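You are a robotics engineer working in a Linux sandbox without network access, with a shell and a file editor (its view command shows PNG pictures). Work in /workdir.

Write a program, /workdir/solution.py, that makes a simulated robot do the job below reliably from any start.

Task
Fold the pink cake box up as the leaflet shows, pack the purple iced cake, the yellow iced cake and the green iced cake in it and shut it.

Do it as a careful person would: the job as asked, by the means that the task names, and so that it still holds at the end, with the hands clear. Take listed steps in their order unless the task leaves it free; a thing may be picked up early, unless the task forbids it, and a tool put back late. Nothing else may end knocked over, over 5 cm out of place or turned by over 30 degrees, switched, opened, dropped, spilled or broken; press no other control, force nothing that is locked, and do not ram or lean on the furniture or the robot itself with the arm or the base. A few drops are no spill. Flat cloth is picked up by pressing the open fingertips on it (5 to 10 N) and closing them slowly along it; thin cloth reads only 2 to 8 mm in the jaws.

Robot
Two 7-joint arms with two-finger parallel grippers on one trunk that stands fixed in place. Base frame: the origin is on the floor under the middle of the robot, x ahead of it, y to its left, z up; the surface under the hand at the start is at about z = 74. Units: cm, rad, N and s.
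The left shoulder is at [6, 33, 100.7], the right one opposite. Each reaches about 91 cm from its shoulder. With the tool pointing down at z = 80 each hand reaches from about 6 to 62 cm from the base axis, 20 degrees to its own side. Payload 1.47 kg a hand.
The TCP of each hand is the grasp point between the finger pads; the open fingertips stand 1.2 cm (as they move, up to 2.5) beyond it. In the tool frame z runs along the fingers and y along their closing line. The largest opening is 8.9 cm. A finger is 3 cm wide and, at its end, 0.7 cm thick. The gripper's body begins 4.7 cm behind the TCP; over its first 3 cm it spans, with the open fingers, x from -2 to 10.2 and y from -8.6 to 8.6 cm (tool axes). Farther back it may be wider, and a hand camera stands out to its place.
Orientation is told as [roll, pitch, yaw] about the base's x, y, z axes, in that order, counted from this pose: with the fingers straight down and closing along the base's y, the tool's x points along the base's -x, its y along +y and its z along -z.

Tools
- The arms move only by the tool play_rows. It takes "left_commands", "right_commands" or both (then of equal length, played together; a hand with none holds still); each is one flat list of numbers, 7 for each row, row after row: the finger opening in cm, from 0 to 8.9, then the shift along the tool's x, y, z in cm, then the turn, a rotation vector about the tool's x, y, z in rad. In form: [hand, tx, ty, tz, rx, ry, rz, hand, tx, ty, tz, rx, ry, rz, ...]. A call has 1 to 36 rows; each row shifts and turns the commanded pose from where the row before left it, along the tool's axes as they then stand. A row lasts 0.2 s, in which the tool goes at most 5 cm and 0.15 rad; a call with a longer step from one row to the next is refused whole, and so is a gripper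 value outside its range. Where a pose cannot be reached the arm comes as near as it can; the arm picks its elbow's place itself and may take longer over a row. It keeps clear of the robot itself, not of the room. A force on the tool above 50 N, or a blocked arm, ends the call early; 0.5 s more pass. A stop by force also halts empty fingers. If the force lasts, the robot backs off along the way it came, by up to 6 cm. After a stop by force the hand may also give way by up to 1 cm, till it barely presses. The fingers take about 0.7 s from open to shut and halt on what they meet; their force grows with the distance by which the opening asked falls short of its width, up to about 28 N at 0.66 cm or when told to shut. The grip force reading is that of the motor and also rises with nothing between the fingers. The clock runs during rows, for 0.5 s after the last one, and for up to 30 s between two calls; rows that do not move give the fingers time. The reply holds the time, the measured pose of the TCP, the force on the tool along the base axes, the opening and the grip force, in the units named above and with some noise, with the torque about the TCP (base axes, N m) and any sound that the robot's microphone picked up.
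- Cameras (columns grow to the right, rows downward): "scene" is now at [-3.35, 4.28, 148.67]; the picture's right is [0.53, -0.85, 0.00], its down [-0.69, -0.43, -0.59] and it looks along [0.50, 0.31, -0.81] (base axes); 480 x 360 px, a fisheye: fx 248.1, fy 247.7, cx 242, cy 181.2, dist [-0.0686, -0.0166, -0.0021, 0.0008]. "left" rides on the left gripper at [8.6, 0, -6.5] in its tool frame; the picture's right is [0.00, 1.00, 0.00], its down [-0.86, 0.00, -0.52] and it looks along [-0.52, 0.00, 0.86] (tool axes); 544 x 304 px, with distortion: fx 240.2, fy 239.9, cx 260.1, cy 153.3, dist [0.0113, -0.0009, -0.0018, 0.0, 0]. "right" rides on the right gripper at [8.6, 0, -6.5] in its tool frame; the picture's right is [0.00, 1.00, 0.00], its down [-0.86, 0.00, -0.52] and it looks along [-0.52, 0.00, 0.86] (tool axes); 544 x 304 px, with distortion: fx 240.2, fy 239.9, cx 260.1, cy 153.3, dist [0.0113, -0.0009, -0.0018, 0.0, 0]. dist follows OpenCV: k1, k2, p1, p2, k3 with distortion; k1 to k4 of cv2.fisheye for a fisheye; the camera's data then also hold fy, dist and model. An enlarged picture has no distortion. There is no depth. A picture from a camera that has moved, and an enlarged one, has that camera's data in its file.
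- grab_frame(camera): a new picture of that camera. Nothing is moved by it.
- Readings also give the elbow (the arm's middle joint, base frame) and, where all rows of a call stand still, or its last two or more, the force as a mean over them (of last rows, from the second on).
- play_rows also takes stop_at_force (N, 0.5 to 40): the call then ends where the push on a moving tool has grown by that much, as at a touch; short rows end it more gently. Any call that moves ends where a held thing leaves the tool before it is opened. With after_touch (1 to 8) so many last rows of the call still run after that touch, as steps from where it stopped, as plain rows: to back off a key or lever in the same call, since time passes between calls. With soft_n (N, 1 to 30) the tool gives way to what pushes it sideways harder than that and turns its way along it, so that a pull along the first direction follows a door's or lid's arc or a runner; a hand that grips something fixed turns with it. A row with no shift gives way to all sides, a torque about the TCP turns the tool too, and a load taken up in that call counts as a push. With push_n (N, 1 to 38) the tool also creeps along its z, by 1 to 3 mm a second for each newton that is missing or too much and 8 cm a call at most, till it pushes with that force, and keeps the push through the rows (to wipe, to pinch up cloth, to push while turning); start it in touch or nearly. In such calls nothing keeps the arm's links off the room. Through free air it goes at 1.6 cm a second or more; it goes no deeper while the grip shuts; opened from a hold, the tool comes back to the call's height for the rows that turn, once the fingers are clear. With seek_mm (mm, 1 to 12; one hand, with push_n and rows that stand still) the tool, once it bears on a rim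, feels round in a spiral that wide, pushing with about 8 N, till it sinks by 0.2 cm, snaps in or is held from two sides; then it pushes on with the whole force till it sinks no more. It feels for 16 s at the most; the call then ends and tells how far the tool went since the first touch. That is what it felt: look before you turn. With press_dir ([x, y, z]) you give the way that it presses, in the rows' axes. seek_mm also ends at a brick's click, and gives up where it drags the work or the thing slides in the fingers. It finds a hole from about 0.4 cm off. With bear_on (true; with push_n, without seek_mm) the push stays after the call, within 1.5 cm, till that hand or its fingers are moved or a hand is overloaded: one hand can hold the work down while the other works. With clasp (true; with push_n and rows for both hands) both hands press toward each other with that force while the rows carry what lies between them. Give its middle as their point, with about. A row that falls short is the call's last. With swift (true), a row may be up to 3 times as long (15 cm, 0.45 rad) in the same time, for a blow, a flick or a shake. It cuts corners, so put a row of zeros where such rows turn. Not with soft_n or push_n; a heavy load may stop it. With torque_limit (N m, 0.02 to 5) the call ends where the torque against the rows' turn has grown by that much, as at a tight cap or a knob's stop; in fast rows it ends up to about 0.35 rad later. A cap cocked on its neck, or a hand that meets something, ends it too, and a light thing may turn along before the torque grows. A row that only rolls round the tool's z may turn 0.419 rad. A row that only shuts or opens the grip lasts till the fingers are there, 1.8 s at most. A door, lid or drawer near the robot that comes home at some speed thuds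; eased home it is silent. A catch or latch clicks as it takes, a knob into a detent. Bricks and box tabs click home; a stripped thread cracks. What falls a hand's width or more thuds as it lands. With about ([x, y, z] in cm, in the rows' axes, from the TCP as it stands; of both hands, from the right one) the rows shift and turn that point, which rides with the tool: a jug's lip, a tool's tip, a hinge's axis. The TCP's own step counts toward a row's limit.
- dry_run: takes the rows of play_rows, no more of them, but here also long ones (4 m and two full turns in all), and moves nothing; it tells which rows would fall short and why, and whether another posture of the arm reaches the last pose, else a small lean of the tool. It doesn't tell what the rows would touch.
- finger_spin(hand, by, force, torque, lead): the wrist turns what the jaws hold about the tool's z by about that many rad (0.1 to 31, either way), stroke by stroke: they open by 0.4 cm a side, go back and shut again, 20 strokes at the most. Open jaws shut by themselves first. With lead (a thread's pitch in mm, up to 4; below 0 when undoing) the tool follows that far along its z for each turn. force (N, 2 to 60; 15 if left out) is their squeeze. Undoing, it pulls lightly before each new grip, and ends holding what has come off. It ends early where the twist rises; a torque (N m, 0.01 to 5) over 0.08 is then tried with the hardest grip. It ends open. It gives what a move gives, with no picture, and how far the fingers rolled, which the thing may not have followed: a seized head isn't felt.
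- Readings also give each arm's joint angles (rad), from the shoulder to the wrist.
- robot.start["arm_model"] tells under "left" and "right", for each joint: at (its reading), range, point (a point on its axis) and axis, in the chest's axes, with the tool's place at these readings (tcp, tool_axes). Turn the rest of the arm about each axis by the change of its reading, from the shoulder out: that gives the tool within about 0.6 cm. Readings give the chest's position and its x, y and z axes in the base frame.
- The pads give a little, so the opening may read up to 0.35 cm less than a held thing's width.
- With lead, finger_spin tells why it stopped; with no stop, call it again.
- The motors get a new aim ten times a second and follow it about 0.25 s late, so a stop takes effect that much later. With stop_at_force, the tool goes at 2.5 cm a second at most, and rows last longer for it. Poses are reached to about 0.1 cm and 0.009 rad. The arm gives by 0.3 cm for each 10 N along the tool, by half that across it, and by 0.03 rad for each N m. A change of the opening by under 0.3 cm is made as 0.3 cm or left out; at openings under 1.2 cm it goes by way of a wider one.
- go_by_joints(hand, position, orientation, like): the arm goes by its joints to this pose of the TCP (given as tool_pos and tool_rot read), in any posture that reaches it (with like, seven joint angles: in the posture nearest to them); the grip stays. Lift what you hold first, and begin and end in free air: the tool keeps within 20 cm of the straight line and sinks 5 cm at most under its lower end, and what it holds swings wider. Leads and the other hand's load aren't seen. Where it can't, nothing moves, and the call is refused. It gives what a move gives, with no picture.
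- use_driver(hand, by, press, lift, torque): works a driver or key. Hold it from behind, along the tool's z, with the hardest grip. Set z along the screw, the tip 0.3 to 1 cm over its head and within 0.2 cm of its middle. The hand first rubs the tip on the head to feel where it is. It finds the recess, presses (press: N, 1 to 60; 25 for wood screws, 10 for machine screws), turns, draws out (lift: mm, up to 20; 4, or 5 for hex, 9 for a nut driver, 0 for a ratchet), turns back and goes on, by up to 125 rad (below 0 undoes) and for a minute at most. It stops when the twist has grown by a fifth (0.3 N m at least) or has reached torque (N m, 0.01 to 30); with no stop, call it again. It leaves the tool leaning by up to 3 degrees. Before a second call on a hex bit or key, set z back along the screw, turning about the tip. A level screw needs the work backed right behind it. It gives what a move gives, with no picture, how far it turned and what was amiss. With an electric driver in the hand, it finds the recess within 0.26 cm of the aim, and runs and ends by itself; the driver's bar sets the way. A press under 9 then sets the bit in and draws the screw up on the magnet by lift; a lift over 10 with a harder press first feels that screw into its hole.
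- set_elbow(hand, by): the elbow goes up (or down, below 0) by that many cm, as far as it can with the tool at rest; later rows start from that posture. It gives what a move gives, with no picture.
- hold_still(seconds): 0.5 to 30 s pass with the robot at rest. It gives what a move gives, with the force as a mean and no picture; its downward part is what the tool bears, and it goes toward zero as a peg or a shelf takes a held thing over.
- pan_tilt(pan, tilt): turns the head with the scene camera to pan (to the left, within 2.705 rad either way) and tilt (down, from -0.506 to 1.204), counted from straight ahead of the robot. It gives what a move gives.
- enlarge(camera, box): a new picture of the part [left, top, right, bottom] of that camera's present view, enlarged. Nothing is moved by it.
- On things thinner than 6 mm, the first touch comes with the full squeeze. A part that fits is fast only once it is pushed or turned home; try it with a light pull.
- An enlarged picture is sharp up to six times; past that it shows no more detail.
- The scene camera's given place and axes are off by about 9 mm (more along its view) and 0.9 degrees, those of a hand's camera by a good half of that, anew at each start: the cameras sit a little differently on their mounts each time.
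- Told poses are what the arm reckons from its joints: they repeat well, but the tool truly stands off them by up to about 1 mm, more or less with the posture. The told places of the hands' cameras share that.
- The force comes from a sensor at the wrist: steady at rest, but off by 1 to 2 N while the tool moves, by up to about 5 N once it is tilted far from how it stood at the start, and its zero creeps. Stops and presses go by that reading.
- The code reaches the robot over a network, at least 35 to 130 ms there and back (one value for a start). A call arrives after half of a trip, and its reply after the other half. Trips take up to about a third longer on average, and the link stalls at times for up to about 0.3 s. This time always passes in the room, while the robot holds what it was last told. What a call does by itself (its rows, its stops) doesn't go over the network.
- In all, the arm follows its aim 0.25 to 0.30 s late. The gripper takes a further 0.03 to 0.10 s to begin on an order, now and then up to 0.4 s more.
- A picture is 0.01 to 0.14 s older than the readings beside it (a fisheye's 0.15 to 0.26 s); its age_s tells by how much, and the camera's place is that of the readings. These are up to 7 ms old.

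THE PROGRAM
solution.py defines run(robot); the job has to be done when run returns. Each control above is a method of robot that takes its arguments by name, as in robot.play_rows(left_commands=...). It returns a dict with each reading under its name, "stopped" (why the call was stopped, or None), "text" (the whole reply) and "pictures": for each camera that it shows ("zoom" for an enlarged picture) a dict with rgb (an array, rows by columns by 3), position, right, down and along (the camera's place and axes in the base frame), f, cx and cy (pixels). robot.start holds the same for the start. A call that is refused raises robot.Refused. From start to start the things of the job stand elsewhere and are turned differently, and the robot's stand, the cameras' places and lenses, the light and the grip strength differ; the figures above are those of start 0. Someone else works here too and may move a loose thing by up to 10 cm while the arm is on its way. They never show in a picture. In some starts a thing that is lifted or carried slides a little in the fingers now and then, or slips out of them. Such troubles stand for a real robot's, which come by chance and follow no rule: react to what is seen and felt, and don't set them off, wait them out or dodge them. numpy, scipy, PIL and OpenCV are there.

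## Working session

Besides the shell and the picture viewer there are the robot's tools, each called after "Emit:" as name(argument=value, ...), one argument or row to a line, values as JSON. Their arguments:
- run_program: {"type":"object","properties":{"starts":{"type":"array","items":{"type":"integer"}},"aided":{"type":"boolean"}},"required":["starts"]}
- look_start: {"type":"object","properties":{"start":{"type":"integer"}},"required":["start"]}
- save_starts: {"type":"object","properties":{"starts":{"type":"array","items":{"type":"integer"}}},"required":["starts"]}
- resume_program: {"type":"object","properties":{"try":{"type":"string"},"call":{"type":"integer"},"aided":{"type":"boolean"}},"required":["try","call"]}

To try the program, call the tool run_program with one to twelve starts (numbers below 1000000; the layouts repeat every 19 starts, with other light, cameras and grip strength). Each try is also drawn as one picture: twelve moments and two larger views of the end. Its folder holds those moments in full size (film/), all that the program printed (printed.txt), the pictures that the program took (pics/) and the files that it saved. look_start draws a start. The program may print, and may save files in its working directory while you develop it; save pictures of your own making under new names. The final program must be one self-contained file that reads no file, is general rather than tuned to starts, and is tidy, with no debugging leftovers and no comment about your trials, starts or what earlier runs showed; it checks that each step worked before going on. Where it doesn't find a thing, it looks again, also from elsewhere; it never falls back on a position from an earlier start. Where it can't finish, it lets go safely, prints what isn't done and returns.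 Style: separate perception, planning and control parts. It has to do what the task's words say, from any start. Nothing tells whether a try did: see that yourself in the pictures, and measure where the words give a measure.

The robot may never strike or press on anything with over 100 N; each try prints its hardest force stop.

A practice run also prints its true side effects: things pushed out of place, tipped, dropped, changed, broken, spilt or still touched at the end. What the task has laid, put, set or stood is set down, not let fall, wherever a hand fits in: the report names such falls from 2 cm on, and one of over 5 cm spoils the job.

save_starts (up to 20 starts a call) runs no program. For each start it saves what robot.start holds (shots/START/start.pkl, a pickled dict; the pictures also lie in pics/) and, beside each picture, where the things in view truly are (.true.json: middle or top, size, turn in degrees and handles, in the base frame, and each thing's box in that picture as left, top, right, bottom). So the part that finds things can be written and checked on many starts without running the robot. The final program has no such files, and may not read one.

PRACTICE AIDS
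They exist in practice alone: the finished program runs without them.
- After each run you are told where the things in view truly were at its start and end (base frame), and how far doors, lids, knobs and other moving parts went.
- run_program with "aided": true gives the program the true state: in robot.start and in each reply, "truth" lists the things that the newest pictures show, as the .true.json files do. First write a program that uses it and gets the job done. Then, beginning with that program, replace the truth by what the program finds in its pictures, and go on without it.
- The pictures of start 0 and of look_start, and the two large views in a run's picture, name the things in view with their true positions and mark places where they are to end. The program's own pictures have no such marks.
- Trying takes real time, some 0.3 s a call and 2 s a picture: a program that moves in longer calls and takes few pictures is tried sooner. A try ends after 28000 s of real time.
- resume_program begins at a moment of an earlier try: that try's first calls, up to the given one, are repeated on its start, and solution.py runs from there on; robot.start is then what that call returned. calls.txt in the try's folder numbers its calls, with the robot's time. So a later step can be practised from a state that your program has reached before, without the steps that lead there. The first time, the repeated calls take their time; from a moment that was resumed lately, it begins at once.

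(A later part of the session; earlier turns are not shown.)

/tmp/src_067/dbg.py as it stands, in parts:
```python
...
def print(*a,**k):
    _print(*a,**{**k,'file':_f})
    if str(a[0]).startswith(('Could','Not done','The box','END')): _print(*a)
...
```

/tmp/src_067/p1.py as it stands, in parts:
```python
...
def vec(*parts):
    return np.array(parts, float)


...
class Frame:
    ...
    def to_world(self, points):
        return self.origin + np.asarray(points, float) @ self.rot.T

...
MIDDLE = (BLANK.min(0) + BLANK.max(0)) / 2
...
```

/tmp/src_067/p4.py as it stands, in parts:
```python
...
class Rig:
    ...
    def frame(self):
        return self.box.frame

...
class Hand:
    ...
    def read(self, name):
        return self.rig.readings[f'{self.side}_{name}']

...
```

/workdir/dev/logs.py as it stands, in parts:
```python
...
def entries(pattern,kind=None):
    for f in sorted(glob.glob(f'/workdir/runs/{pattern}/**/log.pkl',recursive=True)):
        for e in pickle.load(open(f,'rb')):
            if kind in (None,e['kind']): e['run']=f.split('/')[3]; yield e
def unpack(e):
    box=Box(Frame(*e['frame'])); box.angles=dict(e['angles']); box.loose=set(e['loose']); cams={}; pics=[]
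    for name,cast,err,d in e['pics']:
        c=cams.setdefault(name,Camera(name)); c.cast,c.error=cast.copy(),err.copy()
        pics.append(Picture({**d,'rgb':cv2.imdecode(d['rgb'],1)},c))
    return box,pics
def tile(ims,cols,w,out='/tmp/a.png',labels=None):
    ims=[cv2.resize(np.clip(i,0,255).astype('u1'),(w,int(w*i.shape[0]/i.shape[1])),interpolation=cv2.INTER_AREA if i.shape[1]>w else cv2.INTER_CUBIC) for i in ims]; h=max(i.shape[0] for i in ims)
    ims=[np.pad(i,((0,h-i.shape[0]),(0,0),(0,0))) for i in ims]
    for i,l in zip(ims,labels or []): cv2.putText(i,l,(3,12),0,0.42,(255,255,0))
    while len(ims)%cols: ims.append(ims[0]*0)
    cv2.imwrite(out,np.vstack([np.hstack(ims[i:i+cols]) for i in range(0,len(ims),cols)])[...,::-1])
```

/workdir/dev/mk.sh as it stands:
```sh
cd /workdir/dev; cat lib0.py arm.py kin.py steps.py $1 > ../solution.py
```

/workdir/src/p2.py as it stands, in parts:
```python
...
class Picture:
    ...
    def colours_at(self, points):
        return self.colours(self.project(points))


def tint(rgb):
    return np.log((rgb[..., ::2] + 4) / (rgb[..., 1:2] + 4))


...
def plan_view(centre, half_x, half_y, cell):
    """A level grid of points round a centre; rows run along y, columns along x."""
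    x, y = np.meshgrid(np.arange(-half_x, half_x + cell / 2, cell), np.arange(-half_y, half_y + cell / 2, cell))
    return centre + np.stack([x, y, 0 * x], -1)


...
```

```bash
cd /workdir && cat > /tmp/v.py <<'EOF'
exec(open('/workdir/dev/logs.py').read())
import re
C={}
for d in sorted(glob.glob('/workdir/runs/05[78]_*')+glob.glob('/workdir/runs/06[1247]_*')):
    ls=[l for l in open(d+'/dbg.txt') if re.match(r'\s+l \[',l)]
    if not ls: continue
    b=re.findall(r'\[(.*?)\]',ls[-1]); C[int(d.split('start')[1])]=[[float(x) for x in b[i].split()] for i in (2,5,8)]
A=np.array(list(C.values())); print(len(A)); print('mean',A.mean(0).ravel(),'sd',A.std(0).ravel()); print('min',A.min(0).ravel(),'max',A.max(0).ravel())
print([(k,v) for k,v in C.items() if np.abs(v).max()>0.12 or [0,0] in v])
e=[e for e in entries('062_start32','fit') if e['calibrate']][1]; box,pics=unpack(e)
for p in pics:
    print(p.camera.name,p.camera.cast,np.median(tint(p.colours_at(box.frame.to_world(plan_view(MIDDLE,6,16,1)))),(0,1)))
import os; print(sorted(os.listdir('shots'),key=int))
ims=[p.rgb for p in pics if p.camera.name!='scene'][2:]; 
tile(ims[:4],4,300)
EOF
python3 /tmp/v.py
```

```text
46
mean [ 0.   -0.02  0.   -0.02 -0.01 -0.01] sd [0.04 0.04 0.03 0.03 0.04 0.04]
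min [-0.1  -0.09 -0.1  -0.09 -0.08 -0.1 ] max [0.11 0.07 0.07 0.04 0.09 0.08]
[(2, [[-0.0, 0.0], [-0.0, 0.01], [-0.05, 0.05]]), (9, [[-0.01, -0.05], [-0.0, 0.0], [-0.04, -0.02]]), (11, [[0.0, -0.02], [0.02, -0.01], [-0.0, 0.0]]), (17, [[-0.0, 0.0], [0.01, -0.02], [0.01, -0.01]]), (32, [[-0.02, -0.02], [0.0, 0.0], [-0.01, -0.01]])]
left [-0.02 -0.02] [ 0.34 -0.  ]
left [-0.02 -0.02] [ 0.34 -0.  ]
left [-0.02 -0.02] [0.32 0.  ]
scene [-0.01 -0.01] [ 0.33 -0.  ]
left [-0.02 -0.02] [ 0.33 -0.  ]
right [0. 0.] [0.08 0.12]
right [0. 0.] [0.08 0.12]
scene [-0.01 -0.01] [ 0.33 -0.  ]
scene [-0.01 -0.01] [0.33 0.  ]
scene [-0.01 -0.01] [0.33 0.  ]
['0', '1', '2', '3', '4', '5', '6', '7', '8', '9', '10', '11', '12', '13', '14', '15', '16', '17', '18']
```

View /tmp/a.png

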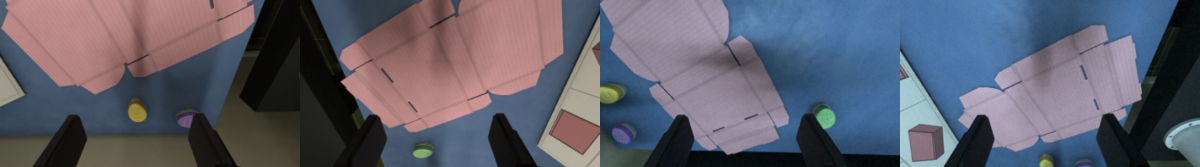

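```bash
cd /workdir && cat > /tmp/v.py <<'EOF'
exec(open('/workdir/dev/logs.py').read())
import collections
R=collections.defaultdict(list)
def table_tint(p,centre):
    rgb=p.colours_at(plan_view(centre,20,30,1)); t=tint(rgb)[rgb.max(-1)>30]
    t=t[np.argsort(t[:,1]-t[:,0])]
    return np.median(t[-len(t)//4:],0)
for d in sorted(glob.glob('/workdir/runs/05[78]_*')+glob.glob('/workdir/runs/06[247]_*')):
    es=list(entries(d.split('/')[-1],'fit')); 
    cal=[e for e in es if e['calibrate']]
    if len(cal)<2: continue
    box,pics=unpack(cal[1]); scene=[p for p in pics if p.camera.name=='scene'][0].camera
    _,(p0,)=unpack(es[0]); p0.camera.cast=scene.cast
    R['scene0'].append(table_tint(p0,vec(50,10,74)))
    for i,p in enumerate(pics):
        if p.camera.name!='scene' and 'start32' not in d: R[p.camera.name+str(i)].append(table_tint(p,vec(50,10,74)))
for k,v in R.items(): v=np.array(v); print(k,len(v),v.mean(0),v.std(0),v.min(0),v.max(0))
EOF
python3 /tmp/v.py
```

```text
scene0 50 [-0.17  0.22] [0.01 0.  ] [-0.19  0.21] [-0.15  0.23]
left0 49 [-0.19  0.23] [0.01 0.  ] [-0.21  0.22] [-0.15  0.24]
left1 49 [-0.18  0.23] [0.02 0.01] [-0.21  0.19] [-0.12  0.24]
left2 49 [-0.19  0.23] [0.01 0.01] [-0.21  0.21] [-0.15  0.24]
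left4 49 [-0.19  0.23] [0.01 0.  ] [-0.2   0.22] [-0.15  0.24]
right5 49 [-0.18  0.23] [0.01 0.01] [-0.22  0.21] [-0.15  0.24]
right6 49 [-0.19  0.23] [0.01 0.  ] [-0.21  0.21] [-0.15  0.24]
```

```bash
cd /workdir && wc -l src/p*.py && cat src/mk.sh && cat src/p2.py
```

```text
  163 src/p1.py
  355 src/p2.py
  411 src/p3.py
  214 src/p4.py
  586 src/p5.py
 1729 total
#!/bin/bash
# mk.sh            -> final ; mk.sh dbg 'PYCODE' ; mk.sh resume 'RUN RUN..' STEP 'PYCODE'
cd /workdir/src; cat p1.py p2.py p3.py p4.py p5.py > ../solution.py
if [ "$1" = dbg ]; then cat dbg.py >> ../solution.py; echo "$2" >> ../solution.py; fi
if [ "$1" = resume ]; then cat dbg.py >> ../solution.py
 for r in $2; do echo "STATES.append('$(cat ../runs/$r/state$3.txt)'); FIRST=$3" >> ../solution.py; echo $r $(grep "^STEP $3 " ../runs/$r/dbg.txt); done; echo "$4" >> ../solution.py; fi
python3 -m pyflakes ../solution.py 2>/dev/null | head; python3 -c "exec(open('/workdir/solution.py').read())"; wc -l ../solution.py
# ======================================================================================================
# Perception
# ======================================================================================================

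# Colours as (log red/green, log blue/green), once a camera's cast is taken off.
PINK = vec(0.33, 0.0)
ICING = {'purple': ((0.09, 0.12), (0.5, 0.7)), 'yellow': ((-0.06, -1.6), (0.32, -0.38)),
         'green': ((-0.7, -1.0), (-0.13, -0.18))}      # lowest and highest, in light and in shade
ICING_LOW, ICING_HIGH = 1.1, 2.3
ICING_IN_TRAY = (2.0, 2.57)     # there the cake stands on the card, which tints the side of its icing
EDGE, FACE = 120, 240   # grey levels in a drawing of the box

Cake = namedtuple('Cake', 'centre yaw misfit')


class Camera:
    """What has been learnt about a camera: its colour cast, and its error (turn, shift, swelling of edges)."""

    def __init__(self, name):
        self.name = name
        self.cast = np.zeros(2)
        self.error = np.zeros(7)
        self.spread = vec(*[0.016] * 3, *[0.9] * 3, 0.5) * (1.0 if name == SCENE else 0.6)


class Picture:
    def __init__(self, data, camera):
        self.data, self.camera = data, camera
        self.rgb = cv2.GaussianBlur(np.asarray(data['rgb'], np.float32), (0, 0), 0.7)
        self.axes = vec(data['right'], data['down'], data['along']).T
        self.mount = np.eye(3) if camera.name == SCENE else self.axes

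    @property
    def eye(self):
        return self.data['position'] + self.mount @ self.camera.error[3:6]

    def project(self, points):
        axes = Rotation.from_rotvec(self.mount @ self.camera.error[:3]).as_matrix() @ self.axes
        x, y, z = np.moveaxis((points - self.eye) @ axes, -1, 0)
        z = np.maximum(z, 0.3 * np.hypot(x, y) + 1e-6)
        a, b, k = x / z, y / z, self.data.get('dist')
        r2 = a * a + b * b + 1e-12
        if self.data.get('model') == 'fisheye':
            t = np.arctan(np.sqrt(r2))
            gain = t * np.polyval([*k[::-1], 1], t * t) / np.sqrt(r2)
            a, b = a * gain, b * gain
        elif k is not None:
            gain = np.polyval([k[4], k[1], k[0], 1], r2)
            a, b = (a * gain + 2 * k[2] * a * b + k[3] * (r2 + 2 * a * a),
                    b * gain + 2 * k[3] * a * b + k[2] * (r2 + 2 * b * b))
        focal = self.data['f']
        return np.stack([focal * a + self.data['cx'], self.data.get('fy', focal) * b + self.data['cy']], -1)

    def colours(self, pixels=None):
        """Colours without the cast, at a 2-D array of pixels or of the whole picture; black outside it."""
        rgb = self.rgb if pixels is None else cv2.remap(self.rgb, pixels.astype(np.float32), None, cv2.INTER_LINEAR)
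        return rgb / np.exp(vec(self.camera.cast[0], 0, self.camera.cast[1]))

    def colours_at(self, points):
        return self.colours(self.project(points))


def tint(rgb):
    return np.log((rgb[..., ::2] + 4) / (rgb[..., 1:2] + 4))


def is_card(rgb):
    redness, blueness = np.moveaxis(tint(rgb), -1, 0)
    return (redness > 0.14) & (blueness > -0.25)


def is_table(rgb):
    redness, blueness = np.moveaxis(tint(rgb), -1, 0)
    return (blueness - redness > 0.2) & (redness < -0.03) & (blueness > 0.03)


def plan_view(centre, half_x, half_y, cell):
    """A level grid of points round a centre; rows run along y, columns along x."""
    x, y = np.meshgrid(np.arange(-half_x, half_x + cell / 2, cell), np.arange(-half_y, half_y + cell / 2, cell))
    return centre + np.stack([x, y, 0 * x], -1)


def fill(image, corners, value):
    hull = cv2.convexHull(np.round(np.clip(corners, -4000, 4000) * 16).astype(np.int32).reshape(-1, 2))
    cv2.fillConvexPoly(image, hull, value, cv2.LINE_AA, 4)


def silhouette(picture, box):
    mask = np.zeros(picture.rgb.shape[:2], np.uint8)
    for slab in box.slabs().values():
        fill(mask, picture.project(slab), 255)
    return mask


def covered(mask, pixels):
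    return cv2.remap(mask, pixels.astype(np.float32), None, cv2.INTER_NEAREST) > 127


# ------------------------------------------------------------------------------------------ the box

def search_box(picture, box):
    """Match the box's shape over the whole table; returns the best frame and how well it fits (0 to 1)."""
    cell, reach, (x, y, z) = 0.5, 36, box.frame.origin
    grid = plan_view(vec(50, 10, z), 70, 85, cell)
    rgb = picture.colours_at(grid)
    card = (is_card(rgb) & (tint(rgb)[..., 1] < 0.3)).astype(np.float32)
    table = is_table(rgb).astype(np.float32)
    trial, best = Box(None), (-np.inf, box.frame)
    trial.angles = box.angles
    for yaw in range(-180, 180, 4):
        trial.frame = Frame(x, y, z, yaw)
        shape = np.zeros((int(2 * reach / cell) + 1,) * 2, np.uint8)
        for slab in trial.slabs().values():
            sight = slab - picture.eye
            shadow = picture.eye + sight * (z - picture.eye[2]) / sight[..., 2:]
            fill(shape, ((shadow - trial.frame.origin)[..., :2] + reach) / cell, 255)
        shape = (shape > 127).astype(np.float32)
        ring = cv2.dilate(shape, np.ones((9, 9))) - shape
        score = (cv2.filter2D(card - table, -1, shape) - cv2.filter2D(card, -1, ring)) / shape.sum()
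        row, column = np.unravel_index(score.argmax(), score.shape)
        if score[row, column] > best[0]:
            best = (score[row, column], Frame(*grid[row, column], yaw))
    return best[1], best[0]


def learn_cast(picture, box):
    """Take the camera's colour cast from the flat blank."""
    rgb = picture.colours_at(box.frame.to_world(plan_view(MIDDLE, 6, 16, 1)))
    card = is_card(rgb)
    if card.sum() > 60:
        picture.camera.cast = picture.camera.cast + np.median(tint(rgb)[card], 0) - PINK


def rim_points(box):
    """Points along the edges of the firm panels (box frame), with the edge's direction, the way out of the
    panel, the panel's normal and whether the edge is a crease."""
    rows = []
    for name, (rot, shift) in fold_up(box.angles).items():
        if not box.is_firm(name):
            continue
        outline = PANELS[name].outline
        creases = [p for n, p in PANELS.items() if p.parent and name in (n, p.parent)]
        for start, end in zip(outline, np.roll(outline, -1, 0)):
            length = norm(end - start)
            along = (end - start) / length
            out = np.cross(along, UP)
            out *= np.sign(out @ (start - outline.mean(0)))
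            crease = any(abs(((start + end) / 2 - p.hinge) @ p.outward) < 0.01 for p in creases)
            rows += [[rot @ (start + along * s) + shift, rot @ along, rot @ out, rot @ UP, crease * UP]
                     for s in np.arange(0.45, length - 0.3, 0.5)]
    return np.array(rows).transpose(1, 0, 2)


class Outline:
    """The places where one picture shows card meeting table, each paired with a point of the box."""

    def __init__(self, picture, box, rim, reach):
        points, along, out, face, crease = rim
        world, rot = box.frame.to_world(points), box.frame.rot
        sight = world - picture.eye
        across = np.cross(sight, along @ rot.T)
        across /= norm(across)[:, None]
        across *= np.sign(np.sum(across * (out @ rot.T), 1))[:, None]
        face = face @ rot.T
        swell = -HALF * np.sign(np.sum(face * sight, 1)) * np.sum(face * across, 1)
        swell = np.where(crease[:, 2] > 0, HALF, np.maximum(swell, 0.3 * swell))
        world = world + across * swell[:, None]
        pixels = picture.project(world)
        tangent = picture.project(world + 0.1 * along @ rot.T) - pixels
        normal = tangent[:, ::-1] * (1, -1) / (norm(tangent)[:, None] + 1e-9)
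        scale = np.sum((picture.project(world + 0.1 * across) - pixels) * normal, 1) / 0.1
        normal *= np.sign(scale)[:, None]
        clear = 2.5 + np.abs(scale)[:, None, None] * vec(0.15, 0.5)[:, None]
        free = ~covered(silhouette(picture, box), pixels[:, None] + clear * normal[:, None]).any(1)
        free &= (sight @ picture.axes[:, 2] > 0.5 * norm(sight))
        free &= np.all((pixels > 4) & (pixels < vec(*picture.rgb.shape[1::-1]) - 5), 1)
        self.picture, self.points = picture, box.frame.to_local(world[free])
        self.normal, self.seen, self.misses = normal[free], pixels[free], 0
        if free.any():
            self._find_edges(reach * np.median(np.abs(scale[free])))

    def _find_edges(self, reach):
        """Search along each normal, in half pixels, for card on the inside and table on the outside."""
        gap, count = 7, int(2 * reach) + 2
        steps = np.arange(-count - gap, count + gap + 1) / 2
        rgb = self.picture.colours(self.seen[:, None] + steps[:, None] * self.normal[:, None])
        card, table, redness = is_card(rgb), is_table(rgb), rgb[..., 0] - 1.06 * rgb[..., 1]
        valid = card[:, :-2 * gap] & table[:, 2 * gap:]
        drop = np.where(valid, (redness[:, :-4] - redness[:, 4:])[:, gap - 2:2 - gap], 0)
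        first = drop.argmax(1)
        window = np.take_along_axis(redness, first[:, None] + np.arange(2 * gap + 1), 1)
        inside, outside = window[:, :2].mean(1, keepdims=True), window[:, -2:].mean(1, keepdims=True)
        share = np.clip((window - outside) / np.maximum(inside - outside, 1), 0, 1).sum(1)
        offset = steps[first] + (share - 0.5) / 2
        found = drop.max(1) > 2
        self.misses = int(np.sum(~found & (table[:, :gap].all(1) | card[:, -gap:].all(1))))
        self.seen = (self.seen + offset[:, None] * self.normal)[found]
        self.points, self.normal = self.points[found], self.normal[found]

    def residuals(self, frame):
        pixels = self.picture.project(frame.to_world(self.points))
        return np.sum((pixels - self.seen) * self.normal, 1) + self.picture.camera.error[6]


def fit_box(box, pictures, calibrate=False, reaches=(1.2, 0.5, 0.3)):
    """Move the box's frame onto its outline in the pictures; with calibrate, fit the cameras' errors too.
    Returns the share of the outline that agrees, and its length in points."""
    cameras = list(dict.fromkeys(p.camera for p in pictures)) if calibrate else []
    state = np.concatenate([box.frame.origin, [box.frame.yaw]] + [c.error for c in cameras])
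    prior = np.concatenate([state[:4], np.zeros(7 * len(cameras))])
    spread = np.concatenate([(2, 2, 1e-4, 5)] + [c.spread for c in cameras])
    rim = rim_points(box)
    trust = 0.05 if calibrate else 1.0      # neighbouring points err alike, and must not outvote the mounts

    def residuals(values):
        box.frame = Frame(*values[:4])
        for i, camera in enumerate(cameras):
            camera.error = values[4 + 7 * i:11 + 7 * i]
        return np.concatenate([outline.residuals(box.frame) for outline in outlines])

    for reach in reaches:
        outlines = [Outline(picture, box, rim, reach) for picture in pictures]
        for _ in range(5):
            misfit = residuals(state)
            slope = np.stack([residuals(state + 1e-4 * step) - misfit for step in np.eye(len(state))], 1) / 1e-4
            weight = trust / (1 + (misfit / (2.5 * reach)) ** 2)
            state = state - np.linalg.solve(slope.T @ (weight[:, None] * slope) + np.diag(spread ** -2.0),
                                            slope.T @ (weight * misfit) + (state - prior) / spread ** 2)
        misfit = residuals(state)
    agreeing = int(np.sum(np.abs(misfit) < 2.5))
    return agreeing / max(1, len(misfit) + sum(outline.misses for outline in outlines)), agreeing


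def draw_box(picture, slabs):
    """The box as the picture should show it: the card's faces and cut edges on a black table."""
    image, eye = np.zeros(picture.rgb.shape[:2], np.uint8), picture.eye
    for slab in sorted(slabs.values(), key=lambda s: 10 * s[..., 2].mean() - norm(s.mean((0, 1)) - eye)):
        pixels = picture.project(slab)
        fill(image, pixels, EDGE)
        fill(image, pixels[norm(slab.mean(1) - eye).argmin()], FACE)
    return image


def shape_misfit(box, pictures):
    """A function that tells how unlike the pictures the box looks with some of its angles changed. It should be
    red on the card's faces, and have the pattern of the flutes on its cut edges."""
    seen = []
    for picture in pictures:
        rgb = picture.colours()
        other = cv2.morphologyEx((~is_card(rgb) & ~is_table(rgb)).astype(np.uint8), cv2.MORPH_OPEN, np.ones((7, 7)))
        pattern = np.sqrt(np.abs(cv2.cornerMinEigenVal(np.sqrt(picture.rgb.mean(-1)), 5, 3)))
        seen.append((np.interp(tint(rgb)[..., 0], (-0.1, 0.28), (0, FACE)).astype(np.float32),
                     1 - cv2.dilate(other, np.ones((5, 5))), np.clip(600 * (pattern - 0.15), 0, 300)))

    def misfit(changes):
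        slabs, total = box.slabs({**box.angles, **changes}), 0
        for picture, (redness, usable, flutes) in zip(pictures, seen):
            drawn = draw_box(picture, slabs)
            total += np.sum(np.abs(drawn - redness) * usable) - np.sum(flutes[drawn == EDGE])
        return total

    return misfit


def measure_crease(box, pictures, name, lowest, highest):
    misfit = shape_misfit(box, pictures)
    rough = min(np.arange(lowest, highest + 1, 2.0), key=lambda angle: misfit({name: angle}))
    return min(rough + np.arange(-1.5, 2, 0.5), key=lambda angle: misfit({name: angle}))


def is_rolled(box, pictures):
    """Whether the inner wall hangs over inward rather than standing up from the front wall."""
    shapes = [{'front wall': wall, 'wall top': top, 'inner wall': inner} for wall in (40, 46, 52, 58, 90)
              for top, inner in ((5, 0), (20, 0), (38, 2), (42, 35), (45, 58), (55, 75), (81, 98))]
    return min(shapes, key=shape_misfit(box, pictures))['inner wall'] > 20


# ---------------------------------------------------------------------------------------- the cakes

def icing_mask(rgb, colour):
    shade, (lowest, highest) = tint(rgb), ICING[colour]
    mask = np.all((shade > lowest) & (shade < highest), -1) & (rgb.max(-1) > 24)
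    if colour == 'purple':      # card in the table's blue light is nearly purple, but stays redder
        mask &= shade[..., 0] - shade[..., 1] < 0.16
    mask = cv2.morphologyEx(mask.astype(np.uint8), cv2.MORPH_CLOSE, np.ones((5, 5)))
    return cv2.morphologyEx(mask, cv2.MORPH_OPEN, np.ones((5, 5)))


def find_cakes(picture, colour, near, reach, heights=(ICING_LOW, ICING_HIGH)):
    """The ovals of that icing within reach of a point on the table that stand free on table or card."""
    cell = 0.1 if reach < 20 else 0.2
    grid = plan_view(near + np.mean(heights) * UP, reach, reach, cell)
    rgb = picture.colours_at(grid)
    ground = is_table(rgb) | (is_card(rgb) & (tint(rgb)[..., 1] > -0.15))
    bearings = np.arange(0, 360, 10)
    normals = np.stack([cos(bearings), sin(bearings)], 1)
    waves = np.column_stack([normals, cos(2 * bearings), sin(2 * bearings), np.ones(len(bearings))])
    found = []
    for contour in cv2.findContours(icing_mask(rgb, colour), cv2.RETR_EXTERNAL, cv2.CHAIN_APPROX_NONE)[0]:
        if not 11 < cv2.contourArea(contour) * cell ** 2 < 34:
            continue
        edge = grid[contour[:, 0, 1], contour[:, 0, 0]]
        sight = edge.mean(0) - picture.eye
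        smear = sight[:2] / sight[2] * np.ptp(heights) / 2
        support = (edge[:, :2] @ normals.T).max(0) - np.abs(normals @ smear)
        x, y, c, s, radius = shape = np.linalg.lstsq(waves, support, rcond=None)[0]
        misfit = np.std(support - waves @ shape) + abs(radius - 2.5) + abs(np.hypot(c, s) - 0.4)
        ring = np.abs(norm(grid[..., :2] - (x, y)) - 4.8) < 0.5
        if misfit < 0.85 and ground[ring].mean() > 0.45:
            found.append(Cake(vec(x, y, near[2]), heading(c, s) / 2, misfit))
    return found


def shows_cake(picture, colour, foot):
    """Whether that icing is seen where a cake standing at the point has it. The side counts as well as the top,
    which is glossy and may mirror the room."""
    rim = [foot + 1.9 * level(bearing) + z * UP for bearing in range(0, 360, 30) for z in (1.5, ICING_HIGH)]
    outline = np.zeros(picture.rgb.shape[:2], np.uint8)
    fill(outline, picture.project(vec(*rim)), 255)
    return np.sum(icing_mask(picture.colours(), colour) * outline) > 0.25 * np.sum(outline)


# ---------------------------------------------------------------------------------------- the table

class Table:
    """The free table top as the pictures show it, and how far it reaches to each side of the blank."""
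    CELL = 0.25

    def __init__(self, pictures, box, cakes):
        middle = box.frame.to_world(MIDDLE)
        self.grid = grid = plan_view(middle, 60, 70, self.CELL)
        free = np.zeros(grid.shape[:2], np.uint8)
        for slab in box.slabs().values():
            fill(free, (slab - grid[0, 0])[..., :2] / self.CELL, 1)
        free = cv2.dilate(free, np.ones((9, 9))) > 0
        for cake in cakes:
            free |= norm(grid - cake.centre) < 5
        for picture in pictures:
            rgb = picture.colours_at(grid)
            table = is_table(rgb)
            if table.any():
                free |= table & (rgb[..., 2] > 0.55 * np.percentile(rgb[table, 2], 70))
        blocked = cv2.morphologyEx((~free).astype(np.uint8), cv2.MORPH_OPEN, np.ones((5, 5)))
        self.room = cv2.distanceTransform(1 - blocked, cv2.DIST_L2, 5) * self.CELL
        x, y = grid[0, :, 0], grid[:, 0, 1]
        self.front, self.far = self._run(x, middle[0], blocked[np.abs(y - middle[1]) < 12].sum(0))
        self.right, self.left = self._run(y, middle[1], blocked[:, (x > self.front + 3) & (x < self.far - 3)].sum(1))
        self.wall = self.left + 1

    def _run(self, places, start, blocked):
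        ends = places[blocked * self.CELL > 3]
        return ends[ends < start].max(initial=places[0]), ends[ends > start].min(initial=places[-1])

    def free_spots(self, radius):
        return self.grid[::4, ::4][self.room[::4, ::4] > radius]
```

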